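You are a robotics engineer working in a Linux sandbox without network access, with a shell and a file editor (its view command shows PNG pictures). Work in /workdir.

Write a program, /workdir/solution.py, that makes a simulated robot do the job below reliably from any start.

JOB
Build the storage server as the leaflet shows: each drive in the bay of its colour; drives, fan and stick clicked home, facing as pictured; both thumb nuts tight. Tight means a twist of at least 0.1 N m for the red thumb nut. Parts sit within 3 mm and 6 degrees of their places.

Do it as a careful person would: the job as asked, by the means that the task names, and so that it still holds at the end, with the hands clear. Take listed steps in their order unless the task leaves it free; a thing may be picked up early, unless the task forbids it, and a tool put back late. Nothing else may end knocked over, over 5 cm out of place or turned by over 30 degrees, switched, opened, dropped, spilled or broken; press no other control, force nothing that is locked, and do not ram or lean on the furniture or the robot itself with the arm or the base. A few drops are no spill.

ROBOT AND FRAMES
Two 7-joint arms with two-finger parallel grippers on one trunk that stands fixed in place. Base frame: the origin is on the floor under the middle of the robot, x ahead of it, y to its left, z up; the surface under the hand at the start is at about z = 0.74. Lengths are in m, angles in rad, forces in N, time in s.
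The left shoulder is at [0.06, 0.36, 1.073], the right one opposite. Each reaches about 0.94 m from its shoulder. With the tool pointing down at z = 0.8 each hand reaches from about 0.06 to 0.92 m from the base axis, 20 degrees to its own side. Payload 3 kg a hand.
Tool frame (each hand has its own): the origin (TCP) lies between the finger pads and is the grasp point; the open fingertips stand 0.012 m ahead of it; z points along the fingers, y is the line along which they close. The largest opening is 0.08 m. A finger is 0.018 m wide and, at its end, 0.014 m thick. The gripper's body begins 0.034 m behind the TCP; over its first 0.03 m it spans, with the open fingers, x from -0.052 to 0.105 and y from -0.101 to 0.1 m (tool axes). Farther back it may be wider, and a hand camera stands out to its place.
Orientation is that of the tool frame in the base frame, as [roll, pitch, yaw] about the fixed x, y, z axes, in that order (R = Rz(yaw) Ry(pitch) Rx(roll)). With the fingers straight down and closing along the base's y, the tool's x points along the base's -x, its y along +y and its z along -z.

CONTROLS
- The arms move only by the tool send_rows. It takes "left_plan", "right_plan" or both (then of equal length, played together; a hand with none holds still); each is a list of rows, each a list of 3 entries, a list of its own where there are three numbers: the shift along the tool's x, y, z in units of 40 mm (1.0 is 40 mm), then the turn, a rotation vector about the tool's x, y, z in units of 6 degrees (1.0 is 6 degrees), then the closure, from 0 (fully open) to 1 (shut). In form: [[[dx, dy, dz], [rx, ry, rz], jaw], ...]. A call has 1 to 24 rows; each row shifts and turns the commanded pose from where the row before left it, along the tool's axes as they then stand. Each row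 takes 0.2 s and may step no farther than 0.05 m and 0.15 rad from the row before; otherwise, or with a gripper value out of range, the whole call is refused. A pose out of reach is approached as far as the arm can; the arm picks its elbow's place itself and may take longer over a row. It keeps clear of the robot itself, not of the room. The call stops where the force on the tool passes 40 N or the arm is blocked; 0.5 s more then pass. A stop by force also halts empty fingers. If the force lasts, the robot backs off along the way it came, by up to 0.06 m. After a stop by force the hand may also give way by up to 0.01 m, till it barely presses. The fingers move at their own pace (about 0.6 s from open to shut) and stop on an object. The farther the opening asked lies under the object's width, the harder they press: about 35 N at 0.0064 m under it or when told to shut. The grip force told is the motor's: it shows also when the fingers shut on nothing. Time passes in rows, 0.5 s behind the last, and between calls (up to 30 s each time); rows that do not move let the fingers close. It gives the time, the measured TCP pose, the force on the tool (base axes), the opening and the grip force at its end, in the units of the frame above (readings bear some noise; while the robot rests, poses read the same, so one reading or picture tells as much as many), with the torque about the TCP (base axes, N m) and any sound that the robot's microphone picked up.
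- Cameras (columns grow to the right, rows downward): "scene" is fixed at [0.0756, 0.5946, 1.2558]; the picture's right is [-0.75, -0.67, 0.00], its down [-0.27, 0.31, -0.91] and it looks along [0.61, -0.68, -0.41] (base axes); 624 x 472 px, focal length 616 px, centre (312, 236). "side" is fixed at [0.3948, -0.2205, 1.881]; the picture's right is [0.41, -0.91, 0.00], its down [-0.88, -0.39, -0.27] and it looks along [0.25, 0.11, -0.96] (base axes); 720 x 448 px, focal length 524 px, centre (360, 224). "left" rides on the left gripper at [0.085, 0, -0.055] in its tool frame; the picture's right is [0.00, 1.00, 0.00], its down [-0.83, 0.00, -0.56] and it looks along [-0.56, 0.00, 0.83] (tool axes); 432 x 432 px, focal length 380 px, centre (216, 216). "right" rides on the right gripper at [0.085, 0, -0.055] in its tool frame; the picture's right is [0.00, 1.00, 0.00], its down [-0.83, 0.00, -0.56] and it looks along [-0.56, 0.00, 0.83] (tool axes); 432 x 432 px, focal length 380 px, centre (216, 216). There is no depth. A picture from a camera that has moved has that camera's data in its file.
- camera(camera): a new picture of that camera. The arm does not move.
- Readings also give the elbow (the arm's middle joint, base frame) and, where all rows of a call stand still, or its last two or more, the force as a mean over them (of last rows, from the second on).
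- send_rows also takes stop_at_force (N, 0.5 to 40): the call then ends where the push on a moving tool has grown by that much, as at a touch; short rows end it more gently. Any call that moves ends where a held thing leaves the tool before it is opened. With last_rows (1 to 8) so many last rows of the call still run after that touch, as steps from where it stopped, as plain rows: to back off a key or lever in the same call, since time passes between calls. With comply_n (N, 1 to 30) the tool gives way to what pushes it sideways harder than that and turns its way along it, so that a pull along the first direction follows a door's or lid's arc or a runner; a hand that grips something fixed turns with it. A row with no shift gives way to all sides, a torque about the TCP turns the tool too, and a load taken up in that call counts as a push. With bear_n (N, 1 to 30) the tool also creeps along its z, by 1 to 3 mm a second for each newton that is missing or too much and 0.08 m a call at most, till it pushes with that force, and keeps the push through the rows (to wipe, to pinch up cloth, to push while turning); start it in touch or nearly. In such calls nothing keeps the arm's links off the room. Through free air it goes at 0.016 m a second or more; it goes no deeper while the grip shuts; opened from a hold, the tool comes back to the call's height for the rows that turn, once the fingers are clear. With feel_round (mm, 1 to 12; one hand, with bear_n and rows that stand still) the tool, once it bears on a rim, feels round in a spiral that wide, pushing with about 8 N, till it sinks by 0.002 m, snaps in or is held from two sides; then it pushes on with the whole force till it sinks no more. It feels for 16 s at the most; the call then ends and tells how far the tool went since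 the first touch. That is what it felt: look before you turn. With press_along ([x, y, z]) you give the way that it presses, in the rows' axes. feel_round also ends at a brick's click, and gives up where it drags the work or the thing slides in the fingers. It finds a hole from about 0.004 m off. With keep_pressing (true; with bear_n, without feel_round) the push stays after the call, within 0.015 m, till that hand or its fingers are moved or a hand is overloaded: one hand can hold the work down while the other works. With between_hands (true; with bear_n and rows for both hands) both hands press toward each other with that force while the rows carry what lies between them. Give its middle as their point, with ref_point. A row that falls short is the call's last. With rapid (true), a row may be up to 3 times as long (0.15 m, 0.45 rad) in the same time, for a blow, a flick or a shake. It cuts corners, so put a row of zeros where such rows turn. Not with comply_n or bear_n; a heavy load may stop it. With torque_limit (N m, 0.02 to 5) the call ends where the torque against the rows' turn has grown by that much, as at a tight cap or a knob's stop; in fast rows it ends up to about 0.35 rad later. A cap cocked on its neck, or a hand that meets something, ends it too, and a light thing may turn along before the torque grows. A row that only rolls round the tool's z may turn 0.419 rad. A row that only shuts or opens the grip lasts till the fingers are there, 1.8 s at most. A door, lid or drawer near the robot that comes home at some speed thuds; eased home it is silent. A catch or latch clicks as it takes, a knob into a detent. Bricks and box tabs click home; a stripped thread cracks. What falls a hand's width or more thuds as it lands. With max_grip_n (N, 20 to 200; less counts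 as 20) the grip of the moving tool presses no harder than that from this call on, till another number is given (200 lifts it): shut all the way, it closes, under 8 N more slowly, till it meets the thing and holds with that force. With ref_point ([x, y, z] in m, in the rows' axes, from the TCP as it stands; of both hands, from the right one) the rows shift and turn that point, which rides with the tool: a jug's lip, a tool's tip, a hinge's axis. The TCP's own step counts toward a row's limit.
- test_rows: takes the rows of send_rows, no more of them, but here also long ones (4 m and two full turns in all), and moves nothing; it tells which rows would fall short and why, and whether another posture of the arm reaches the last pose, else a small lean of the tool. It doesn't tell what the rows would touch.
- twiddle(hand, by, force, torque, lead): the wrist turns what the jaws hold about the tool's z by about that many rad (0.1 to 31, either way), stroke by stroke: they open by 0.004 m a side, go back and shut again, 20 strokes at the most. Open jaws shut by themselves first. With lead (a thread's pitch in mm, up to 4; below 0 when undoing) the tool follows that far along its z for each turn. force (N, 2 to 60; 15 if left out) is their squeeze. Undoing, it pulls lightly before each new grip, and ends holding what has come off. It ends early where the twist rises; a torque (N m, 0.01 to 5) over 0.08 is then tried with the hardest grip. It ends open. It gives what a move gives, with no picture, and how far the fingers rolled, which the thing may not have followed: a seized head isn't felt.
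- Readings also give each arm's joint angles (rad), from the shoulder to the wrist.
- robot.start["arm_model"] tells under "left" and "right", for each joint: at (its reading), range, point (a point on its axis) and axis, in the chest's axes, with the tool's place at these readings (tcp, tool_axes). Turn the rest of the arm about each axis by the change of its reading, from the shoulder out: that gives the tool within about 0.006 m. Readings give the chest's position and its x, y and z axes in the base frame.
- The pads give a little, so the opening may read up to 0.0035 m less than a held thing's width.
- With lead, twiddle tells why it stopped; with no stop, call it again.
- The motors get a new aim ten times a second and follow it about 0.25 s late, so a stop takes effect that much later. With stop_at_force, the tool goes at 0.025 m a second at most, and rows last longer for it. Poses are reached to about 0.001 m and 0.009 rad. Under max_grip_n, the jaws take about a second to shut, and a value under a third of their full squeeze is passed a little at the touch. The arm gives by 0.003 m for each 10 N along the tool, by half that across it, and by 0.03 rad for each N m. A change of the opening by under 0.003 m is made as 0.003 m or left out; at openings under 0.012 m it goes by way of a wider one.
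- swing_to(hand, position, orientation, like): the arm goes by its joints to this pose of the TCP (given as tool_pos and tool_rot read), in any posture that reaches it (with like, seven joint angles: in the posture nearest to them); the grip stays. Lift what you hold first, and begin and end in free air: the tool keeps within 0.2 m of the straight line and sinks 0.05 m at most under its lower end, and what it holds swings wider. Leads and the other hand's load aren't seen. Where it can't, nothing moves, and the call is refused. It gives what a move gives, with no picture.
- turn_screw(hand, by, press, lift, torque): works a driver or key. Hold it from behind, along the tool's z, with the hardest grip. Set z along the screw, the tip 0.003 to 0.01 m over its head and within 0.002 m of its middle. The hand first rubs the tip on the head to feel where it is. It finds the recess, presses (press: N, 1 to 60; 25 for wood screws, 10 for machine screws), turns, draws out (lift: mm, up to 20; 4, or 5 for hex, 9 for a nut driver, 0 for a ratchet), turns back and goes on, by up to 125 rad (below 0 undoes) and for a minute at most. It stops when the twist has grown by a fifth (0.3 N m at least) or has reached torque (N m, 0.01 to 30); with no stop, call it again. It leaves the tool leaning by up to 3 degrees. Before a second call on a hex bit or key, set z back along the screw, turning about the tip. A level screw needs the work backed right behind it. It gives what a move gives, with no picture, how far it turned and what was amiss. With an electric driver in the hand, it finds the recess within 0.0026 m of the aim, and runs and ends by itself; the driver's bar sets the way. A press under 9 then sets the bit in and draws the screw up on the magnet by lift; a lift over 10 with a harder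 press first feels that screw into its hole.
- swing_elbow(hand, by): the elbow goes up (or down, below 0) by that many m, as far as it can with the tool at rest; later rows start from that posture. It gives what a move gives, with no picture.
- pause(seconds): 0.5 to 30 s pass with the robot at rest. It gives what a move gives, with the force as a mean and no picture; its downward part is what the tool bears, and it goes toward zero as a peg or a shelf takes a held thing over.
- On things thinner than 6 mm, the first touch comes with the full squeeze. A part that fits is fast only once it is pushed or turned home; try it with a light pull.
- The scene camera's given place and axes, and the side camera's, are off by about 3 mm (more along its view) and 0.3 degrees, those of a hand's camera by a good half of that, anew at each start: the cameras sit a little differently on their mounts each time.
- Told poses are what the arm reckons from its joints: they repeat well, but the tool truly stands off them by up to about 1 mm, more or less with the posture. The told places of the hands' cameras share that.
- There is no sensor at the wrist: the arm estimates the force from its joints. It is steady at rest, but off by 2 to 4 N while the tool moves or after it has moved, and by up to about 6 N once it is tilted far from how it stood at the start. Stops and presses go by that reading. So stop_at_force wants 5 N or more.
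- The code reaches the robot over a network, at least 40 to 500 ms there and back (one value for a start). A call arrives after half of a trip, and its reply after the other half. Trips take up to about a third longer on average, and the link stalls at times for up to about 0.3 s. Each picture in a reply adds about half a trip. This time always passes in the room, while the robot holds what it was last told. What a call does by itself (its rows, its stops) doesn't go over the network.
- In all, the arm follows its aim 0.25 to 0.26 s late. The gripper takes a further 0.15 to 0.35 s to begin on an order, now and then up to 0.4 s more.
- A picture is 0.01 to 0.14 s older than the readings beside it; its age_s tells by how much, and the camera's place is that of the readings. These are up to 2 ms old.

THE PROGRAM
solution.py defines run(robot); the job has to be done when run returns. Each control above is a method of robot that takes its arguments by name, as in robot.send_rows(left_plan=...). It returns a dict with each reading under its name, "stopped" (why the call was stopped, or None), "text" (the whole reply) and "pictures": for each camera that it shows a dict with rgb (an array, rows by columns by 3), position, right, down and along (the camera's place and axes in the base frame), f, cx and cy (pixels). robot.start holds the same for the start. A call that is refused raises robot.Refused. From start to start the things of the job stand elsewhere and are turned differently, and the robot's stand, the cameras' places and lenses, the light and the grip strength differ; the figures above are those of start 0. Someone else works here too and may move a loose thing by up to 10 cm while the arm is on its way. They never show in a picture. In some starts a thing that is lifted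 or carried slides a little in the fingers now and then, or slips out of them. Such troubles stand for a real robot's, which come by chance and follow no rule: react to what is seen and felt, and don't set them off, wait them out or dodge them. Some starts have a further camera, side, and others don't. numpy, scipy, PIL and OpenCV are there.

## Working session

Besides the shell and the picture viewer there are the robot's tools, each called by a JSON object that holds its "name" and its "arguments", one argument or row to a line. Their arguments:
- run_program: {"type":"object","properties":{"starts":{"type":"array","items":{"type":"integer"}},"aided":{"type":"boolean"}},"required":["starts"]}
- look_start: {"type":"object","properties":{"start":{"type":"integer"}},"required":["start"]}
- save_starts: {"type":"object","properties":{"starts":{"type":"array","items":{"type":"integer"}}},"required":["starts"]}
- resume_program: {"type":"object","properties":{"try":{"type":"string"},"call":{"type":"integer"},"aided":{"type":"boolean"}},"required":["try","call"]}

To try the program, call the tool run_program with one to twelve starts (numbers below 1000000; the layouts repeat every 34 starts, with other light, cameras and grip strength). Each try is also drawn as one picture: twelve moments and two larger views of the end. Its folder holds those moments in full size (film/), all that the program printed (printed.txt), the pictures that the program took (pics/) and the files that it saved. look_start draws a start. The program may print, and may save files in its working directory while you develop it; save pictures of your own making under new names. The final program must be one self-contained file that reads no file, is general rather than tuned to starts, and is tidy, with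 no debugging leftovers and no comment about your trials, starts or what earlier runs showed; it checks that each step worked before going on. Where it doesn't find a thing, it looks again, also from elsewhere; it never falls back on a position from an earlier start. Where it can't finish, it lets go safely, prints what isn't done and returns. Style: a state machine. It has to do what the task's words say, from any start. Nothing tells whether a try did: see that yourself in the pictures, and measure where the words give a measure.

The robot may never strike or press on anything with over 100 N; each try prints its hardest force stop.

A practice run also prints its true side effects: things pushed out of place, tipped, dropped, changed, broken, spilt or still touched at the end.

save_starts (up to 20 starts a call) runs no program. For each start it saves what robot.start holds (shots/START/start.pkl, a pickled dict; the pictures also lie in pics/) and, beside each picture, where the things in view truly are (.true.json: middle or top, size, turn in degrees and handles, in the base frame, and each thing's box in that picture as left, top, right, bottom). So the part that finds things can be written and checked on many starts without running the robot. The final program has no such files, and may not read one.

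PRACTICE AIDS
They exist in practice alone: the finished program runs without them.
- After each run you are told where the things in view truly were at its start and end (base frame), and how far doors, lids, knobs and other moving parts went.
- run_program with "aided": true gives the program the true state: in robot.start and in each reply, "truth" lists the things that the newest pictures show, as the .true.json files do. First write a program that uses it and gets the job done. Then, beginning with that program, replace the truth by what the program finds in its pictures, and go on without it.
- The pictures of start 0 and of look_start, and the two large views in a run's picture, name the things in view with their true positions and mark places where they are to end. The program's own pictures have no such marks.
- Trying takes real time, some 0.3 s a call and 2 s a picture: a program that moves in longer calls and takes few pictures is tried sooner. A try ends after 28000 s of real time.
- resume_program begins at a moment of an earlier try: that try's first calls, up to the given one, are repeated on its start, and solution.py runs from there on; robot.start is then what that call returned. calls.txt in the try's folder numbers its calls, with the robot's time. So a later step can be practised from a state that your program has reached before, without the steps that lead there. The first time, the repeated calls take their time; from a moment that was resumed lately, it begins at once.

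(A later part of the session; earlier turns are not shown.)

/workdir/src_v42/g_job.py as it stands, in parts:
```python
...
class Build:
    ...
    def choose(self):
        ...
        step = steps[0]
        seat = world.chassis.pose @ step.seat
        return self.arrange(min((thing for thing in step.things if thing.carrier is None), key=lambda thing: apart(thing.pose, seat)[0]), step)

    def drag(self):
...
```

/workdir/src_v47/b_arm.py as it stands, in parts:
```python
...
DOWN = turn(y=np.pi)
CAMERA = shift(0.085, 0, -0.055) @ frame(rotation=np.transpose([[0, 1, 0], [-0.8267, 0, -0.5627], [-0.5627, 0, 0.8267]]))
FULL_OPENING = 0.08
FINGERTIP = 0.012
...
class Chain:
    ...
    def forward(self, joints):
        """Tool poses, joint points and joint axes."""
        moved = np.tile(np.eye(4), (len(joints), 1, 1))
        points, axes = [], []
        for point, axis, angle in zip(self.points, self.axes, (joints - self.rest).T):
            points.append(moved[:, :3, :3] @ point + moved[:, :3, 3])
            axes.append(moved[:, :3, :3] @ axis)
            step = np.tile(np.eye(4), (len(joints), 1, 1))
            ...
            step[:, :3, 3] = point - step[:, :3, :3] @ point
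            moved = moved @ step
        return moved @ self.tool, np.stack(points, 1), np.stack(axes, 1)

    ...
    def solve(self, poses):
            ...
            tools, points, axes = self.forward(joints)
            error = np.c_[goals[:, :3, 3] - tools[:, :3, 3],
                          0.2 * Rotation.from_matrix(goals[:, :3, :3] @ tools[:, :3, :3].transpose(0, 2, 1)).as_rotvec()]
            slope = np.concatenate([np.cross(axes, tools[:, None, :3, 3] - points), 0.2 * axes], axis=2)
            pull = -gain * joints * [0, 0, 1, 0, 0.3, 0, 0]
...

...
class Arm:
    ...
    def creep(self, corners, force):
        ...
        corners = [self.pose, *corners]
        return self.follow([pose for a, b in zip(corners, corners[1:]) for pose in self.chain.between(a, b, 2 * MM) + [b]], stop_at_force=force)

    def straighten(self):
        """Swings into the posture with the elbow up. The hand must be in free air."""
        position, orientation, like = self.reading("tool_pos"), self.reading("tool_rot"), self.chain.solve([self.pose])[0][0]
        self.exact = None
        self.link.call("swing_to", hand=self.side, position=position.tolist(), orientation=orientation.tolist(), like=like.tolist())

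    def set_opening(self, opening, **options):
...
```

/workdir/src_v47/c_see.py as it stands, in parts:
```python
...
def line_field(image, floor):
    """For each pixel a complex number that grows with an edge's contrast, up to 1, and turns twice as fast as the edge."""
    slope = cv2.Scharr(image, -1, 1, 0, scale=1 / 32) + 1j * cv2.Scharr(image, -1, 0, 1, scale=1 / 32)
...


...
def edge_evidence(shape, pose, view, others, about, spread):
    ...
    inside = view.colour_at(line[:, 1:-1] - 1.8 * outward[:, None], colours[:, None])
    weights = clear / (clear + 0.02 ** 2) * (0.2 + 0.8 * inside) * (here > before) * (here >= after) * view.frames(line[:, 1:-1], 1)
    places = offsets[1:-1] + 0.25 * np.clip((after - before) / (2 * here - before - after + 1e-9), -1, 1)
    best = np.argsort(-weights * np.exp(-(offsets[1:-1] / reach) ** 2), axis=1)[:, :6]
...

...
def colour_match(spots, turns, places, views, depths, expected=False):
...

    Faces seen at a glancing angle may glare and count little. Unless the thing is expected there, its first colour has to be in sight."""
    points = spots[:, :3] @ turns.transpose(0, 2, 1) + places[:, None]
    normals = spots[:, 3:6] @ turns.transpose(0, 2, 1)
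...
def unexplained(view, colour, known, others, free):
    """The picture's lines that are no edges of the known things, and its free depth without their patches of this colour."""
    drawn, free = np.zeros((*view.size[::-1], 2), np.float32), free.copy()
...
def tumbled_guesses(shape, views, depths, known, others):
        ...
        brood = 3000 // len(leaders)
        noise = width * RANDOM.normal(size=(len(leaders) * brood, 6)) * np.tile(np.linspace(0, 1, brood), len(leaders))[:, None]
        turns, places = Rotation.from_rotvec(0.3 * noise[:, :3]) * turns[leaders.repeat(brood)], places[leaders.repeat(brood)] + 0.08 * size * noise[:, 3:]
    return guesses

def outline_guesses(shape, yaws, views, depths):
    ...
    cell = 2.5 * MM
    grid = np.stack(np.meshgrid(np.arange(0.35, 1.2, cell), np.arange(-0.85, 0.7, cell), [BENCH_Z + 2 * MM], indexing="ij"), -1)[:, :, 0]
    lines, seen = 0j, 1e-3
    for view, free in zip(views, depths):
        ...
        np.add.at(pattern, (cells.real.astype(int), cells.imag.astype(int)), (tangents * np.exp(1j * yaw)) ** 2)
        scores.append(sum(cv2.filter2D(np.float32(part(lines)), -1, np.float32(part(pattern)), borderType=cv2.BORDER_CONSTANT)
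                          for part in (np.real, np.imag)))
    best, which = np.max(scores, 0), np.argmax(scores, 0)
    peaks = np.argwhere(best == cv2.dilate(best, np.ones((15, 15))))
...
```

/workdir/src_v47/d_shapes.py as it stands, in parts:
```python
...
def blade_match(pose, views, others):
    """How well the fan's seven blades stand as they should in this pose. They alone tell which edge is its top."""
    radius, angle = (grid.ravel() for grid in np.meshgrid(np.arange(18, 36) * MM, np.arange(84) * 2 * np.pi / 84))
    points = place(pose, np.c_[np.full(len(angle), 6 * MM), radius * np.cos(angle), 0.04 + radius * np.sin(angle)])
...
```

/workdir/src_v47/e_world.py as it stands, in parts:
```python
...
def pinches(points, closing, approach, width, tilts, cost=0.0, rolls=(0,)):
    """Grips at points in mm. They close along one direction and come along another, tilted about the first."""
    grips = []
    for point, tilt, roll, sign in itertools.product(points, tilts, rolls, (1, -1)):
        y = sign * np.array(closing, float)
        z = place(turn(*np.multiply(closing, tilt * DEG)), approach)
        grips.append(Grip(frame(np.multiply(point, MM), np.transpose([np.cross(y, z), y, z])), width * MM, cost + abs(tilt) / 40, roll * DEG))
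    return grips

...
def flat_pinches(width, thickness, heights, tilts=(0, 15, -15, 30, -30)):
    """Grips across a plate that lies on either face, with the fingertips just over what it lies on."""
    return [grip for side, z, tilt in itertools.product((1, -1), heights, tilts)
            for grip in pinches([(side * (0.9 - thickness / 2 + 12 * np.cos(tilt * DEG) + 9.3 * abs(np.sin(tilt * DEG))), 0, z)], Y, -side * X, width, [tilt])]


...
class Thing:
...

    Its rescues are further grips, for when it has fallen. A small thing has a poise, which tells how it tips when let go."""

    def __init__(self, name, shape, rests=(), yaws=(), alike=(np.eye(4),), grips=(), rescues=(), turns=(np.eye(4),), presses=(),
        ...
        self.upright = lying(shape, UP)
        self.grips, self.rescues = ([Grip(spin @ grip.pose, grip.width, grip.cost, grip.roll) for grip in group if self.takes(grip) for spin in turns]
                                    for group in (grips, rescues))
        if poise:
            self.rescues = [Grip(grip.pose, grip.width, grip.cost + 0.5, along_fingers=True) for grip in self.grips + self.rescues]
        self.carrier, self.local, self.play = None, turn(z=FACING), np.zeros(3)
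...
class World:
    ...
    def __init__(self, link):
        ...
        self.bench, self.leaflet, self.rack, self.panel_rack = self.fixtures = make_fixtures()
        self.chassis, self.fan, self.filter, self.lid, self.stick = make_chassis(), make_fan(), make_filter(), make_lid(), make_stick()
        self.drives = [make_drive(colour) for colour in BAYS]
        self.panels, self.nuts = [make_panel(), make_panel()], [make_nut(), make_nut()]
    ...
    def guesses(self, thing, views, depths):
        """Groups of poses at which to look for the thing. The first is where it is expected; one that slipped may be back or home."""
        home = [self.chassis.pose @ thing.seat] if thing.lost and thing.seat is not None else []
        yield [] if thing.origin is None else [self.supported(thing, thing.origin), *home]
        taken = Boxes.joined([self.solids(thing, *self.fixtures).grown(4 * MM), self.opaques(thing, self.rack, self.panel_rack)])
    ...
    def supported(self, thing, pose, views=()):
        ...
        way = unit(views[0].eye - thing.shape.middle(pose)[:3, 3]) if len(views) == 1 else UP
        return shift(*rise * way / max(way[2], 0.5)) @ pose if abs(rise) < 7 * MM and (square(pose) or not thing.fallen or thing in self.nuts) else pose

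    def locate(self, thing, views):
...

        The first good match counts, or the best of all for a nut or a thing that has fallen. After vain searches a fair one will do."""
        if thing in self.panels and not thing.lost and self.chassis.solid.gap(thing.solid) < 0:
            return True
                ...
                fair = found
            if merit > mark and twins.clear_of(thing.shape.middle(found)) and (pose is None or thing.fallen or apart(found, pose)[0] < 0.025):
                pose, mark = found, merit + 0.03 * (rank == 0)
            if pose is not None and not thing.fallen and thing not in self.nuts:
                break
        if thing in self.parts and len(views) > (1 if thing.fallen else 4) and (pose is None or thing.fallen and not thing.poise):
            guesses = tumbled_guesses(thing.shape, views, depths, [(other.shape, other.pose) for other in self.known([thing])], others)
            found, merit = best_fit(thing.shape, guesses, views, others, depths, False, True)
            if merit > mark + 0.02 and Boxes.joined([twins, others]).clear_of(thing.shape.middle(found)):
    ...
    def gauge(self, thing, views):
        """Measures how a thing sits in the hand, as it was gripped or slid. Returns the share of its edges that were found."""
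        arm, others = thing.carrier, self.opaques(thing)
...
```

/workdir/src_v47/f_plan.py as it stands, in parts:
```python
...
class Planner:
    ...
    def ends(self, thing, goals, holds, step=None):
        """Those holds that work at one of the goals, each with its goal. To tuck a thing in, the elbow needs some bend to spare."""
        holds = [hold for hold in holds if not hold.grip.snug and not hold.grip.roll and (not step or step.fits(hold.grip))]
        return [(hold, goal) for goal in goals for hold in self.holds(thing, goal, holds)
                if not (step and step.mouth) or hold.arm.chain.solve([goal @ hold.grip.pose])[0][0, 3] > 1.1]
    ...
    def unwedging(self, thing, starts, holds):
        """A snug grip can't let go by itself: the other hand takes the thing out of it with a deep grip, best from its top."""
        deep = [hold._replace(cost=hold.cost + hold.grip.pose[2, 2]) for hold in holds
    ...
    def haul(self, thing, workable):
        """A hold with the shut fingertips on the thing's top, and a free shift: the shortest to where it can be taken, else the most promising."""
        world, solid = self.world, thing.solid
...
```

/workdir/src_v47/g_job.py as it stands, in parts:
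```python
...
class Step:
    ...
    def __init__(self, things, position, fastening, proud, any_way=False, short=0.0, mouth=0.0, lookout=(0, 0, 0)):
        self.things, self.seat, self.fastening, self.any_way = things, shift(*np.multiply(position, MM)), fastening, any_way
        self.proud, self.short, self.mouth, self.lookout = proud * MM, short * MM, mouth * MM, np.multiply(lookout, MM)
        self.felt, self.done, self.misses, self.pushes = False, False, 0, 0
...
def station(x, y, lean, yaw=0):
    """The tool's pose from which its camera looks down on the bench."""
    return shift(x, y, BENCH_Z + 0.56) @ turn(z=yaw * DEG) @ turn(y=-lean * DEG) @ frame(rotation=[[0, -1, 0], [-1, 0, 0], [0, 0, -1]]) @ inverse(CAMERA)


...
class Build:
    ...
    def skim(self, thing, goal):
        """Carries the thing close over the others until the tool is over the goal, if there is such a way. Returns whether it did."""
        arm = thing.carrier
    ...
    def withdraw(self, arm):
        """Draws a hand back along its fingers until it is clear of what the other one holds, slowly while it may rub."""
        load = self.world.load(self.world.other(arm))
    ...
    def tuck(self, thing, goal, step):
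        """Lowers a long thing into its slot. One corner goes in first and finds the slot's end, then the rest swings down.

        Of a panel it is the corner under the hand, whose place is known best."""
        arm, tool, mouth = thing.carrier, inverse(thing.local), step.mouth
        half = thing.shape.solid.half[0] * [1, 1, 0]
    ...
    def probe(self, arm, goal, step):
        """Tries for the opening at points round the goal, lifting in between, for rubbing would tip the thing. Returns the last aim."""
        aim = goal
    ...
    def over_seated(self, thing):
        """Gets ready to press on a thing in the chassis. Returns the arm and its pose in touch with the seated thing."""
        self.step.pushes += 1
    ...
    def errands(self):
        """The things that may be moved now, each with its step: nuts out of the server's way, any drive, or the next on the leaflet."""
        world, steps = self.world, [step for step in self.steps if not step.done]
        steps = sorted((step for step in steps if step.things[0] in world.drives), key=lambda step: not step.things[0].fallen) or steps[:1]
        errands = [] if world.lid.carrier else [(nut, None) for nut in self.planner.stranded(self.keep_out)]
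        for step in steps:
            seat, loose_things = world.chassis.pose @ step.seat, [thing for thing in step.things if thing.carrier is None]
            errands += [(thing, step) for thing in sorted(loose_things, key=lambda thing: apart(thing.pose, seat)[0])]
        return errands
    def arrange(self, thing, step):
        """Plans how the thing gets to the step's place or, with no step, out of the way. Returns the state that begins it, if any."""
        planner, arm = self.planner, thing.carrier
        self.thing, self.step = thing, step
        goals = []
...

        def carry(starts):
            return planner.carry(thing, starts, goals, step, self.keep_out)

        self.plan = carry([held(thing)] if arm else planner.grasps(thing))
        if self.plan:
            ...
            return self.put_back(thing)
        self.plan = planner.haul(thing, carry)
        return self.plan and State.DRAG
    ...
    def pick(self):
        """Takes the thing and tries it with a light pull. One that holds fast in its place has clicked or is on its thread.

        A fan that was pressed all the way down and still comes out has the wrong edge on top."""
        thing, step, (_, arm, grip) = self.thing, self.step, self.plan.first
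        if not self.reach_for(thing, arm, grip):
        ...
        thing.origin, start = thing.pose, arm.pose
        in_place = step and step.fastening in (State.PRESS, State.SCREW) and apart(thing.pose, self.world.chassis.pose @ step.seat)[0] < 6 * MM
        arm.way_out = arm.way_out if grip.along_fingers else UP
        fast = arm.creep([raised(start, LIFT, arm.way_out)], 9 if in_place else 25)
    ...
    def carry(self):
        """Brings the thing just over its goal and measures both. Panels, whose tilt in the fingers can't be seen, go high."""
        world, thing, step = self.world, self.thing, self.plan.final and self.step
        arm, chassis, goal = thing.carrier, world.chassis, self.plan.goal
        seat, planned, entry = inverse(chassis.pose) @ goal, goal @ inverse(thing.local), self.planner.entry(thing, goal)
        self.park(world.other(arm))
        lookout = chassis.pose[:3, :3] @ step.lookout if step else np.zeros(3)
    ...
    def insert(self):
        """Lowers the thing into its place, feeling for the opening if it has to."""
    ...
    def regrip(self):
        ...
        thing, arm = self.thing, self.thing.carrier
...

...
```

```bash
cd /workdir; sed -n '88,132p;205,243p;328,384p' src/f_plan.py; grep -n "carry" src/f_plan.py | cut -c1-150; grep -n "\bgrid\b" src/*.py | cut -c1-110
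```

```text
        gap, poses = max(routes, key=lambda route: route[0])
        return poses if gap > 3 * MM else None

    def clearances(self, thing, hold, xs, ys, turns):
        """For each way that the tool is turned, the heights over a grid at which the hand and the thing, even if it slid, clear all else."""
        offsets, load = np.arange(-50, 51) * 5 * MM, thing.shape.solid.at(inverse(hold.grip.pose))
        load = load.grown(0.06 * np.linalg.norm(load.corners(), axis=2).max() - 2 * MM)
        wide = grid(*(np.arange(axis[0] + offsets[0], axis[-1] + offsets[-1] + MM, 5 * MM) for axis in (xs, ys)))
        tops = np.maximum(relief(self.world.solids(thing).grown(4 * MM), wide, 1), BENCH_Z)
        windows = np.lib.stride_tricks.sliding_window_view(tops, (len(offsets),) * 2)[::2, ::2]
        for pose in turns:
            sunk = load.at(raised(pose, -0.15 * np.ptp(load.at(pose).corners()[..., 2])))
            wrist = Boxes(place(pose, WRIST), np.eye(3), [0.11, 0.11, 0.05])
            riding = Boxes.joined([hold.arm.hand(hold.grip.width).at(pose), wrist, load.at(pose), sunk])
            undersides = relief(riding.grown(7 * MM), grid(offsets, offsets), -1)
            yield (windows[..., undersides < 0.2] - undersides[undersides < 0.2]).max(2)

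    def low_route(self, thing, hold, start, goal):
        """The way from over the start to over the goal on which a fall would do the least harm: low, in reach and far from the bench's edge."""
        chain, scale = hold.arm.chain, np.repeat([1, 0.12], 3)
        a, b = chain.span(start, goal)
        turns = np.linspace(a, b, int(chain.turning(start, goal) / 0.3) + 2) * (scale < 1)
        away = np.rint((a - b)[:2] / 0.01).astype(int)
        corner = np.minimum(away, 0) - 15
        xs, ys = (b[k] + 0.01 * (corner[k] + np.arange(abs(away[k]) + 31)) for k in (0, 1))
        cells = grid(xs, ys)
        points = np.concatenate([cells, 0 * cells], 2) + turns[:, None, None]
        heights = np.array(list(self.clearances(thing, hold, xs, ys, map(chain.merge, np.linspace(turns[0], turns[-1], 2 * len(turns) - 1)))))
        points[..., 2] = maximum_filter1d(heights, 3, axis=0)[::2]
        ends = (0, *away - corner), (len(turns) - 1, *-corner)
        for layer, i, j in ends:
            points[layer, i, j, 2] = points[layer, i - 1:i + 2, j - 1:j + 2, 2].min()
        falls = points[..., 2] - points[..., 2].min() + 0.02
        scatter = 0.01 + 0.3 * thing.shape.solid.half.max() + 0.25 * falls
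        to_edge = place(inverse(self.world.bench.pose), cells)[..., 1]
        to_limit = 0.84 - np.linalg.norm((cells - chain.points[0])[..., :2], axis=2)
        tolls = 1.5 * falls + np.exp(-np.maximum(to_edge, 0) / scatter) + np.exp(-to_limit / 0.03)
        cost, walk = cheapest_walk(points * scale, tolls, *ends)
        walk[0, :2], walk[-1, 2] = a[:2], max(walk[-1, 2], b[2])
        walk = np.r_[walk, walk[-1:]]
        heights = np.minimum(np.maximum.accumulate(np.r_[a[2], walk[:, 2]])[1:], np.maximum.accumulate(np.r_[b[2], walk[::-1, 2]])[:0:-1])
        walk = np.repeat(walk, 2, axis=0)[1:-1]
        walk[:, 2] = np.repeat(np.maximum(heights[1:], heights[:-1]), 2)
        lengths = np.r_[0, np.cumsum(np.linalg.norm(np.diff(walk, axis=0), axis=1))]
        marks = np.linspace(0, lengths[-1], int(lengths[-1] / 0.012) + 2)
                         aligned[hold.grip], None, None, goal) for hold, goal in ends]
        return next(iter(cheapest(carries)), None)

    def carry(self, thing, starts, goals, step, keep_out):
        """The best way to a goal, or else to a free place on the bench from which the thing can go on. None if there is none."""
        every = self.every_hold(thing.grips)
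        if all(start.grip.snug for start in starts):
            return self.unwedging(thing, starts, every)
        starts = [start for start in starts if not start.grip.snug]
        ends = self.ends(thing, goals, every, step)

        def finish(holds):
            return self.direct(thing, holds, goals, step) or self.handover(thing, holds, ends)

        carry = goals and finish(starts)
        if carry:
            return carry._replace(final=True)
        if thing in self.world.nuts:
            upright = any(start.grip.pose[2, 2] < -0.75 for start in starts) or thing.pose[2, 2] > 0.9
            return (self.parking if upright else self.righting)(thing, starts, keep_out)
        stances = [[thing.upright], [thing.upright @ spin for spin in thing.alike if spin[2, 2] < 0.5]] if thing.stands else []
        if thing.fallen:
            stances.append([rest @ spin for rest in thing.rests if rest[2, 2] < 0.5 for spin in thing.alike[:2]])
        for rests, passed in itertools.product(stances, (False, True)):
            carries = []
            for spot in itertools.islice(self.free_spots(thing, keep_out), 24):
                for yaw, rest in itertools.product(FACING + np.arange(4) * np.pi / 2, rests):
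                    pose = shift(*spot[:2]) @ turn(z=yaw) @ rest
                    there = self.handover(thing, starts, self.ends(thing, [pose], every)) if passed else self.direct(thing, starts, [pose])
                    onward = there and self.grasps(thing, pose, keep_out.grown(0.02))
                    onward = onward and (finish(onward) if goals else onward[0])
                    if onward:
                        carries.append(there._replace(cost=there.cost + onward.cost))
                if len(carries) > 5:
                    break
            if carries:
                return cheapest(carries)[0]
        return self.righting(thing, starts, keep_out) if thing.poise and thing.fallen else None

            yield spots[0]
            spots = spots[np.linalg.norm(spots - spots[0], axis=1) > 0.06]

    def stand(self):
        """Where the chassis is worked on: facing the robot, at the bench's near edge, midway between the racks."""
        world = self.world
        ends = np.sort([[pick(place(inverse(world.bench.pose), rack.solid.corners())[..., 0]) for pick in (np.min, np.max)]
                        for rack in (world.rack, world.panel_rack)], axis=None)
        return world.bench.pose @ shift(ends[1:3].mean(), 0.105)

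    def slide_paths(self):
        """Ways to slide the chassis to its stand, as poses."""
        start, stand = self.world.chassis.pose, self.stand()
        a, b = np.r_[start[:2, 3], heading(start)], np.r_[stand[:2, 3], 0]
        short = wrapped(heading(stand) - a[2])
        for angle in [short] + [short - np.sign(short) * 2 * np.pi] * int(abs(short) > 2.5):
            b[2] = a[2] + angle
            spots = [a[:2]] + [b[:2] + (x, y) for x in (0, 0.03, 0.06, 0.09) for y in (0, -0.015, 0.015)]
            for corners in [[a, b]] + [[a, np.r_[spot, a[2]], np.r_[spot, b[2]], b] for spot in spots]:
                steps = [step for p, q in zip(corners, corners[1:])
                         for step in np.linspace(p, q, int(np.linalg.norm((q - p) * [1, 1, 0.15]) / 0.008) + 2)[1:]]
                yield [start] + [shift(x, y, start[2, 3]) @ turn(z=yaw) for x, y, yaw in steps]

    def slide_path(self):
        """The way with the least in it: its poses, the loose things to move aside, and the room it sweeps."""
        world, ways = self.world, []
        for poses in self.slide_paths():
            swept = Boxes.joined(CHASSIS_BASE.at(pose) for pose in poses)
            blockers, cost = [], 0.002 * len(poses)
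            for thing in world.known([world.bench, world.chassis]):
                gap = swept.gap(thing.solid)
                crowded = thing in (world.fan, *world.nuts) and CHASSIS_BASE.at(poses[-1]).gap(thing.solid) < 0.025
                if thing.carrier is None and (crowded or gap < min(8 * MM, CHASSIS_BASE.at(poses[0]).gap(thing.solid) - 2 * MM)):
                    blockers.append(thing)
                    cost += 1 if thing in world.nuts else 3 if thing in (world.fan, world.lid) else 100
                cost += 0.2 * np.exp(-max(gap, 0) / 0.01)
            ways.append((cost, poses, blockers, swept))
        cost, *way = min(ways, key=lambda way: way[0])
        if cost > 100:
            raise Trouble("the chassis has no free way to its stand")
        return way

    def slide_hold(self, poses):
        """The hold that takes the chassis farthest along its way, and the poses that far."""
        chassis, tries = self.world.chassis, []
        obstacles = self.world.solids(chassis)
        for hold in self.holds(chassis, poses[0], self.every_hold(chassis.grips)):
            chain, hand = hold.arm.chain, hold.arm.hand(FULL_OPENING)
            tools = [pose @ hold.grip.pose for pose in poses]
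            strain = chain.solve(tools)[1]
            strain[1:][np.abs(np.diff([chain.split(tool)[5] for tool in tools])) > 1] = np.inf
            count = len(list(itertools.takewhile(lambda k: strain[k] < 1.6 and hand.at(tools[k]).gap(obstacles) > 4 * MM, range(len(tools)))))
            if count > 1:
                tries.append((-min(count, 8) if hold.grip.width < 0.01 else -count, hold.cost + strain[:count].max(), hold))
        if not tries:
            raise Trouble("the chassis is out of reach")
        count, _, hold = min(tries, key=lambda entry: (entry[2].grip.width < 0.01, *entry[:2]))
189:        """The cheapest carry from one of the givers to one of the ends by way of the other hand."""
192:        for carry in cheapest(pairs):
193:            key = carry.first.arm, carry.first.grip, carry.second.grip
195:                self.meetings[key] = self.meeting(thing, carry.first, carry.second)
197:                return carry._replace(meeting=self.meetings[key])
201:        """The cheapest carry from one of these holds to one of the goals in the same grip."""
208:    def carry(self, thing, starts, goals, step, keep_out):
219:        carry = goals and finish(starts)
220:        if carry:
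221:            return carry._replace(final=True)
251:            carry = onward and self.direct(nut, starts, [pose @ spin for spin in ANY_TURN[::2]])
252:            if carry:
253:                route = self.low_route(nut, carry.first, *(raised(end @ carry.first.grip.pose, LIFT) for end in (nut.pose, carry.goal)))
254:                unreachable = not np.isfinite(carry.first.arm.chain.solve(route.poses)[1]).all()
255:                carries.append(carry._replace(cost=carry.cost + onward[0].cost + 25 * route.cost + 20 * unreachable))
269:                carry = self.direct(thing, [start], [shift(*spot[:2]) @ turn(z=yaw * DEG) @ pose for yaw in range(0, 360, 30)])
270:                if carry:
271:                    return carry
src/c_see.py:17:    grid = np.resize(flat, (len(flat) // 1024 + 1, 1024, 2))
src/c_see.py:18:    values = cv2.remap(image, grid, None, cv2.INTER_LINEAR, borderMode=cv2.BORDER_REPLICATE)
src/c_see.py:396:    grid = np.stack(np.meshgrid(np.arange(0.35, 1.2, cell), np.arange(-0.85, 0.7, cell), [BEN
src/c_see.py:399:        pixels, depth = view.project(grid)
src/c_see.py:416:    return [shift(*grid[peak][:2], BENCH_Z) @ turn(z=yaws[which[peak]]) for peak in peaks]
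src/d_shapes.py:69:    radius, angle = (grid.ravel() for grid in np.meshgrid(np.arange(18, 36) * MM, np.arange
src/f_plan.py:31:def grid(xs, ys):
src/f_plan.py:36:    """The heights of the boxes' tops (side 1) or undersides (side -1) over a grid on the flo
src/f_plan.py:92:        """For each way that the tool is turned, the heights over a grid at which the hand an
src/f_plan.py:95:        wide = grid(*(np.arange(axis[0] + offsets[0], axis[-1] + offsets[-1] + MM, 5 * MM) fo
src/f_plan.py:102:            undersides = relief(riding.grown(7 * MM), grid(offsets, offsets), -1)
src/f_plan.py:113:        cells = grid(xs, ys)
src/f_plan.py:286:        top = inverse(thing.pose) @ shift(x, y, relief(solid, grid([x], [y]), 1).item())
src/f_plan.py:319:        grid = itertools.product(np.arange(-width, width, 0.02), np.arange(radius + margin, 
src/f_plan.py:320:        spots = place(world.bench.pose, list(grid))
```

```bash
cd /workdir; cat > tmp/tidy1.py <<'EOF'
from ed import *
ed('b',
'''        position, orientation, like = self.reading("tool_pos"), self.reading("tool_rot"), self.chain.solve([self.pose])[0][0]
        self.exact = None
        self.link.call("swing_to", hand=self.side, position=position.tolist(), orientation=orientation.tolist(), like=like.tolist())
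''','''        position, orientation = self.reading("tool_pos").tolist(), self.reading("tool_rot").tolist()
        like = self.chain.solve([self.pose])[0][0].tolist()
        self.exact = None
        self.link.call("swing_to", hand=self.side, position=position, orientation=orientation, like=like)
''',
'''        moved = np.tile(np.eye(4), (len(joints), 1, 1))
''','''        motion = np.tile(np.eye(4), (len(joints), 1, 1))
''',
"points.append(moved[:, :3, :3] @ point + moved[:, :3, 3])","points.append(motion[:, :3, :3] @ point + motion[:, :3, 3])",
"axes.append(moved[:, :3, :3] @ axis)","axes.append(motion[:, :3, :3] @ axis)",
"moved = moved @ step\n        return moved @ self.tool","motion = motion @ step\n        return motion @ self.tool",
'''            error = np.c_[goals[:, :3, 3] - tools[:, :3, 3],
                          0.2 * Rotation.from_matrix(goals[:, :3, :3] @ tools[:, :3, :3].transpose(0, 2, 1)).as_rotvec()]
''','''            askew = Rotation.from_matrix(goals[:, :3, :3] @ tools[:, :3, :3].transpose(0, 2, 1)).as_rotvec()
            error = np.c_[goals[:, :3, 3] - tools[:, :3, 3], 0.2 * askew]
''',
'''        return self.follow([pose for a, b in zip(corners, corners[1:]) for pose in self.chain.between(a, b, 2 * MM) + [b]], stop_at_force=force)
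''','''        poses = [pose for a, b in zip(corners, corners[1:]) for pose in self.chain.between(a, b, 2 * MM) + [b]]
        return self.follow(poses, stop_at_force=force)
''',
'''CAMERA = shift(0.085, 0, -0.055) @ frame(rotation=np.transpose([[0, 1, 0], [-0.8267, 0, -0.5627], [-0.5627, 0, 0.8267]]))
''','''CAMERA = frame((0.085, 0, -0.055), np.transpose([[0, 1, 0], [-0.8267, 0, -0.5627], [-0.5627, 0, 0.8267]]))
''')
ed('c',
'''"""For each pixel a complex number that grows with an edge's contrast, up to 1, and turns twice as fast as the edge."""''',
'''"""For each pixel a complex number that grows with an edge's contrast, up to 1, and has twice the edge's angle."""''',
'''    weights = clear / (clear + 0.02 ** 2) * (0.2 + 0.8 * inside) * (here > before) * (here >= after) * view.frames(line[:, 1:-1], 1)
''','''    peaks = (here > before) & (here >= after) & view.frames(line[:, 1:-1], 1)
    weights = clear / (clear + 0.02 ** 2) * (0.2 + 0.8 * inside) * peaks
''',
'''    Faces seen at a glancing angle may glare and count little. Unless the thing is expected there, its first colour has to be in sight."""''',
'''    Faces seen at a glancing angle may glare and count little.
    Unless the thing is expected there, its first colour has to be in sight."""''',
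'''"""The picture's lines that are no edges of the known things, and its free depth without their patches of this colour."""''',
'''"""The picture's lines, less the known things' edges, and its free depth, less their patches of this colour."""''',
'''        turns, places = Rotation.from_rotvec(0.3 * noise[:, :3]) * turns[leaders.repeat(brood)], places[leaders.repeat(brood)] + 0.08 * size * noise[:, 3:]
''','''        turns = Rotation.from_rotvec(0.3 * noise[:, :3]) * turns[leaders.repeat(brood)]
        places = places[leaders.repeat(brood)] + 0.08 * size * noise[:, 3:]
''',
'''        noise = width * RANDOM.normal(size=(len(leaders) * brood, 6)) * np.tile(np.linspace(0, 1, brood), len(leaders))[:, None]
''','''        daring = np.tile(np.linspace(0, 1, brood), len(leaders))[:, None]
        noise = width * RANDOM.normal(size=(len(daring), 6)) * daring
''',
'''        scores.append(sum(cv2.filter2D(np.float32(part(lines)), -1, np.float32(part(pattern)), borderType=cv2.BORDER_CONSTANT)
                          for part in (np.real, np.imag)))
''','''        parts = [(np.float32(part(lines)), np.float32(part(pattern))) for part in (np.real, np.imag)]
        scores.append(sum(cv2.filter2D(image, -1, kernel, borderType=cv2.BORDER_CONSTANT) for image, kernel in parts))
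''',
"    grid = np.resize(flat,","    table = np.resize(flat,","cv2.remap(image, grid, None","cv2.remap(image, table, None",
'''    grid = np.stack(np.meshgrid(np.arange(0.35, 1.2, cell), np.arange(-0.85, 0.7, cell), [BENCH_Z + 2 * MM], indexing="ij"), -1)[:, :, 0]
''','''    axes = np.arange(0.35, 1.2, cell), np.arange(-0.85, 0.7, cell), [BENCH_Z + 2 * MM]
    top = np.stack(np.meshgrid(*axes, indexing="ij"), -1)[:, :, 0]
''',"view.project(grid)","view.project(top)","shift(*grid[peak][:2]","shift(*top[peak][:2]")
ed('d','''    radius, angle = (grid.ravel() for grid in np.meshgrid(np.arange(18, 36) * MM, np.arange(84) * 2 * np.pi / 84))''',
'''    radius, angle = map(np.ravel, np.meshgrid(np.arange(18, 36) * MM, np.arange(84) * 2 * np.pi / 84))''')
ed('e',
'''    return [grip for side, z, tilt in itertools.product((1, -1), heights, tilts)
            for grip in pinches([(side * (0.9 - thickness / 2 + 12 * np.cos(tilt * DEG) + 9.3 * abs(np.sin(tilt * DEG))), 0, z)], Y, -side * X, width, [tilt])]
''','''    grips = []
    for side, z, tilt in itertools.product((1, -1), heights, tilts):
        over = 0.9 - thickness / 2 + 12 * np.cos(tilt * DEG) + 9.3 * abs(np.sin(tilt * DEG))
        grips += pinches([(side * over, 0, z)], Y, -side * X, width, [tilt])
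    return grips
''',
'''    Its rescues are further grips, for when it has fallen. A small thing has a poise, which tells how it tips when let go."""''',
'''    Its rescues are further grips, for when it has fallen.
    A small thing has a poise, which tells how it tips when let go."""''',
'''        self.chassis, self.fan, self.filter, self.lid, self.stick = make_chassis(), make_fan(), make_filter(), make_lid(), make_stick()
''','''        self.chassis, self.fan, self.filter = make_chassis(), make_fan(), make_filter()
        self.lid, self.stick = make_lid(), make_stick()
''',
'''"""Groups of poses at which to look for the thing. The first is where it is expected; one that slipped may be back or home."""''',
'''"""Groups of poses at which to look for the thing.

        The first is where it is expected. One that slipped may be back where it was taken, or home."""''',
'''        return shift(*rise * way / max(way[2], 0.5)) @ pose if abs(rise) < 7 * MM and (square(pose) or not thing.fallen or thing in self.nuts) else pose
''','''        resting = abs(rise) < 7 * MM and (square(pose) or not thing.fallen or thing in self.nuts)
        return shift(*rise * way / max(way[2], 0.5)) @ pose if resting else pose
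''',
'''        The first good match counts, or the best of all for a nut or a thing that has fallen. After vain searches a fair one will do."""''',
'''        The first good match counts, or the best of all for a nut or a thing that has fallen.
        After vain searches a fair one will do."""''',
'''            if merit > mark and twins.clear_of(thing.shape.middle(found)) and (pose is None or thing.fallen or apart(found, pose)[0] < 0.025):
''','''            better = merit > mark and twins.clear_of(thing.shape.middle(found))
            if better and (pose is None or thing.fallen or apart(found, pose)[0] < 0.025):
''',
'''"""Measures how a thing sits in the hand, as it was gripped or slid. Returns the share of its edges that were found."""''',
'''"""Measures how a thing sits in the hand, as it was gripped or slid. Returns the share of its edges found."""''',
'''        if thing in self.parts and len(views) > (1 if thing.fallen else 4) and (pose is None or thing.fallen and not thing.poise):
            guesses = tumbled_guesses(thing.shape, views, depths, [(other.shape, other.pose) for other in self.known([thing])], others)
''','''        may_lean = pose is None or thing.fallen and not thing.poise
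        if may_lean and thing in self.parts and len(views) > (1 if thing.fallen else 4):
            known = [(other.shape, other.pose) for other in self.known([thing])]
            guesses = tumbled_guesses(thing.shape, views, depths, known, others)
''',
'''        self.grips, self.rescues = ([Grip(spin @ grip.pose, grip.width, grip.cost, grip.roll) for grip in group if self.takes(grip) for spin in turns]
                                    for group in (grips, rescues))
''','''        self.grips, self.rescues = ([Grip(spin @ grip.pose, grip.width, grip.cost, grip.roll)
                                     for grip in group if self.takes(grip) for spin in turns]
                                    for group in (grips, rescues))
''')
ed('f',
'''"""For each way that the tool is turned, the heights over a grid at which the hand and the thing, even if it slid, clear all else."""''',
'''"""For each turn of the tool, the heights over a grid at which hand and thing clear all, even if it slid."""''',
'''"""The way from over the start to over the goal on which a fall would do the least harm: low, in reach and far from the bench's edge."""''',
'''"""The way from over the start to over the goal on which a fall would do the least harm.

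        It is low, in reach and far from the bench's edge."""''',
'''        heights = np.array(list(self.clearances(thing, hold, xs, ys, map(chain.merge, np.linspace(turns[0], turns[-1], 2 * len(turns) - 1)))))
''','''        fine_turns = map(chain.merge, np.linspace(turns[0], turns[-1], 2 * len(turns) - 1))
        heights = np.array(list(self.clearances(thing, hold, xs, ys, fine_turns)))
''',
'''"""Those holds that work at one of the goals, each with its goal. To tuck a thing in, the elbow needs some bend to spare."""''',
'''"""Those holds that work at one of the goals, each with its goal.

        To tuck a thing in, the elbow needs some bend to spare."""''',
'''    def carry(self, thing, starts, goals, step, keep_out):
        """The best way to a goal, or else to a free place on the bench from which the thing can go on. None if there is none."""''',
'''    def best_carry(self, thing, starts, goals, step, keep_out):
        """The best way to a goal, or else to a free place on the bench from which the thing can go on, if any."""''',
'''                    there = self.handover(thing, starts, self.ends(thing, [pose], every)) if passed else self.direct(thing, starts, [pose])
''','''                    if passed:
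                        there = self.handover(thing, starts, self.ends(thing, [pose], every))
                    else:
                        there = self.direct(thing, starts, [pose])
''',
'''        stances = [[thing.upright], [thing.upright @ spin for spin in thing.alike if spin[2, 2] < 0.5]] if thing.stands else []
''','''        on_other_edges = [thing.upright @ spin for spin in thing.alike if spin[2, 2] < 0.5]
        stances = [[thing.upright], on_other_edges] if thing.stands else []
''',
'''"""A snug grip can't let go by itself: the other hand takes the thing out of it with a deep grip, best from its top."""''',
'''"""A snug grip can't let go by itself: the other hand takes the thing out with a deep grip, best on its top."""''',
'''"""A hold with the shut fingertips on the thing's top, and a free shift: the shortest to where it can be taken, else the most promising."""''',
'''"""A hold with the shut fingertips on the thing's top, and a free shift.

        The shift is the shortest to where the thing can be taken, or else the most promising."""''',
'''        ends = np.sort([[pick(place(inverse(world.bench.pose), rack.solid.corners())[..., 0]) for pick in (np.min, np.max)]
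                        for rack in (world.rack, world.panel_rack)], axis=None)
''','''        racks = [place(inverse(world.bench.pose), rack.solid.corners()) for rack in (world.rack, world.panel_rack)]
        ends = np.sort([[corners[..., 0].min(), corners[..., 0].max()] for corners in racks], axis=None)
''',
'''                if thing.carrier is None and (crowded or gap < min(8 * MM, CHASSIS_BASE.at(poses[0]).gap(thing.solid) - 2 * MM)):
''','''                grazed = gap < min(8 * MM, CHASSIS_BASE.at(poses[0]).gap(thing.solid) - 2 * MM)
                if thing.carrier is None and (crowded or grazed):
''',
'''            count = len(list(itertools.takewhile(lambda k: strain[k] < 1.6 and hand.at(tools[k]).gap(obstacles) > 4 * MM, range(len(tools)))))
''','''            free = (effort < 1.6 and hand.at(tool).gap(obstacles) > 4 * MM for effort, tool in zip(strain, tools))
            count = len(list(itertools.takewhile(bool, free)))
''',
"        grid = itertools.product(","        cells = itertools.product(","list(grid))","list(cells))",
'''        heights = np.minimum(np.maximum.accumulate(np.r_[a[2], walk[:, 2]])[1:], np.maximum.accumulate(np.r_[b[2], walk[::-1, 2]])[:0:-1])
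''','''        rising = np.maximum.accumulate(np.r_[a[2], walk[:, 2]])[1:]
        falling = np.maximum.accumulate(np.r_[b[2], walk[::-1, 2]])[:0:-1]
        heights = np.minimum(rising, falling)
''')
ed('g',
'''        self.things, self.seat, self.fastening, self.any_way = things, shift(*np.multiply(position, MM)), fastening, any_way
''','''        self.things, self.fastening, self.any_way = things, fastening, any_way
        self.seat = shift(*np.multiply(position, MM))
''',
'''    return shift(x, y, BENCH_Z + 0.56) @ turn(z=yaw * DEG) @ turn(y=-lean * DEG) @ frame(rotation=[[0, -1, 0], [-1, 0, 0], [0, 0, -1]]) @ inverse(CAMERA)
''','''    downward = frame(rotation=[[0, -1, 0], [-1, 0, 0], [0, 0, -1]])
    return shift(x, y, BENCH_Z + 0.56) @ turn(z=yaw * DEG) @ turn(y=-lean * DEG) @ downward @ inverse(CAMERA)
''',
'''"""Carries the thing close over the others until the tool is over the goal, if there is such a way. Returns whether it did."""''',
'''"""Carries the thing close over the others until the tool is over the goal. Returns whether there was a way."""''',
'''"""Draws a hand back along its fingers until it is clear of what the other one holds, slowly while it may rub."""''',
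'''"""Draws a hand back along its fingers, slowly at first, until it is clear of what the other one holds."""''',
'''"""Lowers a long thing into its slot. One corner goes in first and finds the slot's end, then the rest swings down.

        Of a panel''','''"""Lowers a long thing into its slot.

        One corner goes in first and finds the slot's end, then the rest swings down.
        Of a panel''',
'''"""Tries for the opening at points round the goal, lifting in between, for rubbing would tip the thing. Returns the last aim."""''',
'''"""Tries for the opening at points round the goal, and returns the last aim.

        The hand lifts in between, for rubbing would tip the thing."""''',
'''"""Gets ready to press on a thing in the chassis. Returns the arm and its pose in touch with the seated thing."""''',
'''"""Gets ready to press on a thing in the chassis. Returns the arm and its pose on the seated thing."""''',
'''"""The things that may be moved now, each with its step: nuts out of the server's way, any drive, or the next on the leaflet."""''',
'''"""The things that may be moved now, each with its step.

        They are nuts that lie in the server's way, and any drive or else the next part on the leaflet."""''',
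'''        steps = sorted((step for step in steps if step.things[0] in world.drives), key=lambda step: not step.things[0].fallen) or steps[:1]
''','''        drive_steps = [step for step in steps if step.things[0] in world.drives]
        steps = sorted(drive_steps, key=lambda step: not step.things[0].fallen) or steps[:1]
''',
'''            seat, loose_things = world.chassis.pose @ step.seat, [thing for thing in step.things if thing.carrier is None]
''','''            seat = world.chassis.pose @ step.seat
            loose_things = [thing for thing in step.things if thing.carrier is None]
''',
'''"""Plans how the thing gets to the step's place or, with no step, out of the way. Returns the state that begins it, if any."""''',
'''"""Plans how the thing gets to the step's place or, with no step, out of the way.

        Returns the state that begins it, if there is a way."""''',
'''        def carry(starts):
            return planner.carry(thing, starts, goals, step, self.keep_out)

        self.plan = carry([held''','''        def plan_from(starts):
            return planner.best_carry(thing, starts, goals, step, self.keep_out)

        self.plan = plan_from([held''',"planner.haul(thing, carry)","planner.haul(thing, plan_from)",
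'''"""Takes the thing and tries it with a light pull. One that holds fast in its place has clicked or is on its thread.

        A fan''','''"""Takes the thing and tries it with a light pull.

        One that holds fast in its place has clicked or is on its thread.
        A fan''',
'''        in_place = step and step.fastening in (State.PRESS, State.SCREW) and apart(thing.pose, self.world.chassis.pose @ step.seat)[0] < 6 * MM
''','''        may_hold = step and step.fastening in (State.PRESS, State.SCREW)
        in_place = may_hold and apart(thing.pose, self.world.chassis.pose @ step.seat)[0] < 6 * MM
''',
'''"""Brings the thing just over its goal and measures both. Panels, whose tilt in the fingers can't be seen, go high."""''',
'''"""Brings the thing just over its goal and measures both.

        Panels, whose tilt in the fingers can't be seen, go high over the other things."""''',
'''        seat, planned, entry = inverse(chassis.pose) @ goal, goal @ inverse(thing.local), self.planner.entry(thing, goal)
''','''        seat, planned = inverse(chassis.pose) @ goal, goal @ inverse(thing.local)
        entry = self.planner.entry(thing, goal)
''',
'''"""Stands a panel, which may have slid in the fingers unseen, on the deck beside its groove and takes it anew."""''',
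'''"""Stands a panel, which may have slid in the fingers, on the deck beside its groove and takes it anew."""''',
'''"""The step is done if the thing was felt to go home and isn't seen elsewhere. Else it is pressed again, or counts as loose."""''',
'''"""The step is done if the thing was felt to go home and isn't seen elsewhere.

        Otherwise the thing is pressed again, or counts as loose."""''',
'''            why = self.link.call("twiddle", hand=arm.side, by=20, force=squeeze, torque=torque, lead=NUT_PITCH)["text"].partition("stopped:")[2]
''','''            reply = self.link.call("twiddle", hand=arm.side, by=20, force=squeeze, torque=torque, lead=NUT_PITCH)
            why = reply["text"].partition("stopped:")[2]
''',
'''        return State.CHECK if self.step and not self.step.done and self.thing.carrier is world.chassis else State.CHOOSE
''','''        unchecked = self.step and not self.step.done and self.thing.carrier is world.chassis
        return State.CHECK if unchecked else State.CHOOSE
''',
'''"""Lowers the thing into its place, feeling for the opening if it has to."""''','''"""Lowers the thing into its place, feeling for the opening if it has to. A nut always feels for its stud."""''')
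EOF
PYTHONPATH=$PYTHONPATH:. python tmp/tidy1.py && python wrap.py left; sed -n '/def haul/,/def stranded/p' src/f_plan.py | grep -n "carry"; python wrap.py show | cut -c1-125 | grep -v '^[a-g] [0-9]* $'
```

```text
    steps = ((9.3, 14.5, -6, 12), (9.5, 17.3, -9, -6), (10, 19.7, -13, -9),
             (10, 22.6, -18, -13), (10.5, 26.5, -34, -18))
        balls = ((-0.01, 0, 0.052), (0.04, 0, 0.052), (0.085, 0, 0.046),
                 (0.08, 0.07, 0.046), (0.06, 0.13, 0.05), (0.01, 0.19, 0.06))
        return np.min([obstacles.distance(points[:, 4] + aside * inward + behind * back) - radius
                       for aside, behind, radius in balls], 0)
HUES = {"red": (0, 11), "orange": (24, 11), "yellow": (48, 13),
        "green": (138, 35), "blue": (214, 22), "purple": (264, 22)}
        return np.dstack([*maps, 1 - vivid, (1 - vivid) * dark, (1 - vivid) * grey,
                          light, light * warm, np.ones_like(dark)])
            self.quad([ends[0] + bevel * a, ends[1] + bevel * a, ends[1] + bevel * b, ends[0] + bevel * b],
                      unit(a + b), colour)
    points, tangents, normals = place(pose,
                                      edges[:, :3]), edges[:, 3:6] @ pose[:3, :3].T, edges[:, 6:9] @ pose[:3, :3].T
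            yield view, pixels, (((view.eye - points) * normals).sum(-1) > 0.1
                                 * depth) & view.reaches(pixels, depth, free)
            marks += 2 * (seen
                          * (np.clip(found[..., 0] * (u * u - v * v) + found[..., 1] * 2 * u * v, 0, 1) - 0.1)).mean(1)
        return marks - np.maximum(sunk / size - 0.2 * width,
                                  0) - (others.distance(places + (middle - hub) @ turns) == 0)
        leaders = (marks.argmax(1)
                   + brood * np.arange(len(marks)))[np.argsort(-marks.max(1))[:int(12 + 500 * width ** 3)]]
    ranked = sorted(((likeness(shape, pose, views, depths, expected), pose) for pose in guesses),
                    key=lambda guess: -guess[0])
            results.append((pose,
                            float(np.sqrt(likeness(shape, pose, views, depths, expected) * share)) - 0.05 * askew))
        grips.append(Grip(frame(np.multiply(point, MM), np.transpose([np.cross(y, z), y, z])),
                          width * MM, cost + abs(tilt) / 40, roll * DEG))
    sides = [(side * along, [side * (half - inset) * along + z * UP for z in np.linspace(low + 10, high - 10, 4)])
             for side in (1, -1)]
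    ends = [(way, [side * (half - 10) * along + z * UP for side in (-1, 0, 1)])
            for way, z in ((UP, high - inset), (-UP, low + inset))]
    def __init__(self, name, shape, rests=(), yaws=(), alike=(np.eye(4),
                 ), grips=(), rescues=(), turns=(np.eye(4),), presses=(),
            self.rescues = [Grip(grip.pose, grip.width, grip.cost + 0.5, along_fingers=True)
                            for grip in self.grips + self.rescues]
             for z in (40, 31, 49)[:3 if any(tilts) else 1]
             for grip in pinches([(side * x, 0, z)], Y, -side * X, 80, tilts, abs(z - 40) / 20)]
    shallow = [grip for y in (26, -26)
               for z, tilts in ((84, [0]), (86, TILTS[1:3])) for grip in pinches([(0, y, z)], X, -UP, 25, tilts, 0.3)]
    corners = [grip for side in (1, -1)
               for grip in pinches([(0, side * 38, 78)], X, -UP, 25, (-side * 27, -side * 36, -side * 45), 1.5)]
                 grips=pinches([(0, 0, 22)], Y, -UP, 16, tilts)
                 + pinches([(22, 0, 22), (-22, 0, 22)], Y, -UP, 16, tilts, 1)
                 grips=upright + slanted,
                 rescues=by_its_ends + pinches([(0, 0, -0.7)], Y, UP, 17.6, TILTS[:3], 5), turns=ANY_TURN[:12])
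    flat = [grip
            for side in (1, -1) for grip in pinches([(0, side * 11.6, 35)], X, -UP, 18, (-side * 45, -side * 50), 1)]
        self.things = [self.bench, self.leaflet, self.chassis, self.lid,
                       self.panel_rack, *self.drives, self.filter, self.stick,
            found, _ = fit(finger_shape(arm.gap), np.eye(4), [fingers], Boxes(),
                           CAMERA, [1.5 * MM, 1.5 * MM, 3 * MM] + [0.01 * DEG] * 3)
        taken = Boxes.joined([self.solids(thing, *self.fixtures).grown(4 * MM),
                              self.opaques(thing, self.rack, self.panel_rack)])
        floor = np.full(len(feet),
                        BENCH_Z + PLATE * (self.rack.lost and thing in (*self.drives, self.filter, self.stick)))
            pose = max(ends, key=lambda end: likeness(thing.shape, end, views, depths)
                       + 0.08 * end[:3, 0] @ thing.pose[:3, 0])
        pose, share = fit(shape, self.supported(thing, thing.pose), views,
                          self.opaques(thing), shape.middle(thing.pose), shape.doubt(distance))
        if thing in self.panels or all(others.hit(view.eye, thing.pose[None, :3, 3] - view.eye)[0] < 1
                                       for view in views):
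        firm, slid = (fit(thing.shape, thing.pose, views, others, arm.pose,
                          [x, 0.3 * MM, z, 0.3 * DEG, swivel, 0.4 * DEG]) for x, z, swivel in plays)
    return [pose
            for a, b in zip(corners, corners[1:]) if max(apart(a, b)) > 1e-4 for pose in arm.chain.between(a, b, 0.03)]
    costs, before = dijkstra(csr_matrix((lengths * (tolls[i] + tolls[j]), (i, j))),
                             indices=first, return_predecessors=True)
        return min(Boxes.joined([riding.at(pose), links]).gap(obstacles)
                   for pose, links in zip(poses, arm.chain.links(joints)))
            for hold, tool, up, wrist, strain in zip(own, tools, ups, wrists,
                                                     strains.reshape(2, -1).max(0) + 4 * np.exp(-wrists / 0.012)):
                    gap = Boxes.joined(hand.at(shift(*out * up))
                                       for out in (0, 0.02, 0.045, 0.07, 0.1, 0.13)).gap(obstacles)
                        usable.append(hold._replace(cost=hold.cost + strain + np.exp(-gap / (4 * MM))
                                                    + 3 * max(-tool[2, 0], 0)))
        return self.holds(thing, thing.pose if pose is None else pose,
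                          self.every_hold(thing.grips + thing.rescues * thing.fallen), keep_out)
        taking = Boxes.joined(taker.arm.hand(taker.grip.width + 12 * MM).at(b @ shift(z=-back))
                              for back in (0, 0.03, 0.06))
        (joints_a, strain_a), (joints_b, strain_b) = (hold.arm.chain.solve([pose @ hold.grip.pose for pose in poses])
                                                      for hold in (giver, taker))
        holds = [hold
                 for hold in holds if not hold.grip.snug and not hold.grip.roll and (not step or step.fits(hold.grip))]
                route = self.low_route(nut, carry.first,
                                       *(raised(end @ carry.first.grip.pose, LIFT) for end in (nut.pose, carry.goal)))
        trials = [(start, turn(y=tilt * DEG) @ DOWN @ inverse(start.grip.pose))
                  for start in starts for tilt in (-27, -15, 0, 15, 27, 45, 51)]
            pose = shift(*-thing.shape.middle(pose)[:2, 3],
                         BENCH_Z - min(lowest(thing.shape.solid.at(pose)), lowest(hand) - MM)) @ pose
                carry = self.direct(thing, [start],
                                    [shift(*spot[:2]) @ turn(z=yaw * DEG) @ pose for yaw in range(0, 360, 30)])
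        tips = [Grip(top @ turn(z=yaw * DEG) @ turn(y=tilt * DEG) @ shift(-9 * MM * np.sign(tilt), 0, FINGERTIP) @ DOWN,
                     0, abs(tilt) / 40,
        for distance, angle in itertools.product(np.arange(0.04, 0.25, 0.04),
                                                 np.arange(0, 360, 30) * DEG) if tips else ():
                and not self.holds(nut, nut.pose, self.every_hold(nut.grips),
                                   server.grown(0.02), self.world.before_nuts)]
        cramped = far + np.maximum(0.1 - place(inverse(world.bench.pose), spots)[:, 1],
                                   0) + np.maximum(0.06 - keep_out.distance(spots) / 2, 0)
                tries.append((-min(count, 8) if hold.grip.width < 0.01 else -count,
                              hold.cost + strain[:count].max(), hold))
        return next((lift for lift in lifts if thing.shape.solid.at(raised(goal, lift)).gap(obstacles) > 4 * MM),
                    lifts[-1])
        arm.follow(arm.chain.between(arm.pose, over, 0.012) + [over] + arm.chain.between(over, goal, step),
                   stop_at_force=force)
        side = max((1, -1),
                   key=lambda side: thing.solid.at(shift(*0.004 * up - 0.012 * side * tool[:3, 1])).gap(obstacles))
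        tip = min(place(tool, [(x, side * FULL_OPENING / 2, FINGERTIP) for x in (-9 * MM, 9 * MM)]),
                  key=lambda point: point @ up)
            return shift(*tip + (out * across + (depth - under) * up)
                         * MM) @ turn(*roll * DEG * np.cross(up, across)) @ shift(*-tip) @ tool
            return goal @ shift(*corner + (aside * across - inside * along) * MM
                                + height * UP) @ turn(*tilt * across) @ shift(*-corner) @ tool
        path = [pose(4 + slack, mouth + under * MM, side * sway)
                for under, side in ((3, 0), (0, 0), (-1.5, 1), (-3, -1), (-5, 1), (-9, 0))]
        self.plan = self.planner.direct(thing, [held(thing)],
                                        [thing.origin]) or self.planner.righting(thing, [held(thing)], self.keep_out)
            self.keep_out, errands = Boxes.joined([SERVER.at(planner.stand()),
                                                   swept]), [(thing, None) for thing in blockers]
        seen, _ = fit(thing.shape, thing.pose, [view], Boxes(),
                      thing.shape.middle(thing.pose), [2 * MM] * 3 + [1 * DEG] * 3)
```

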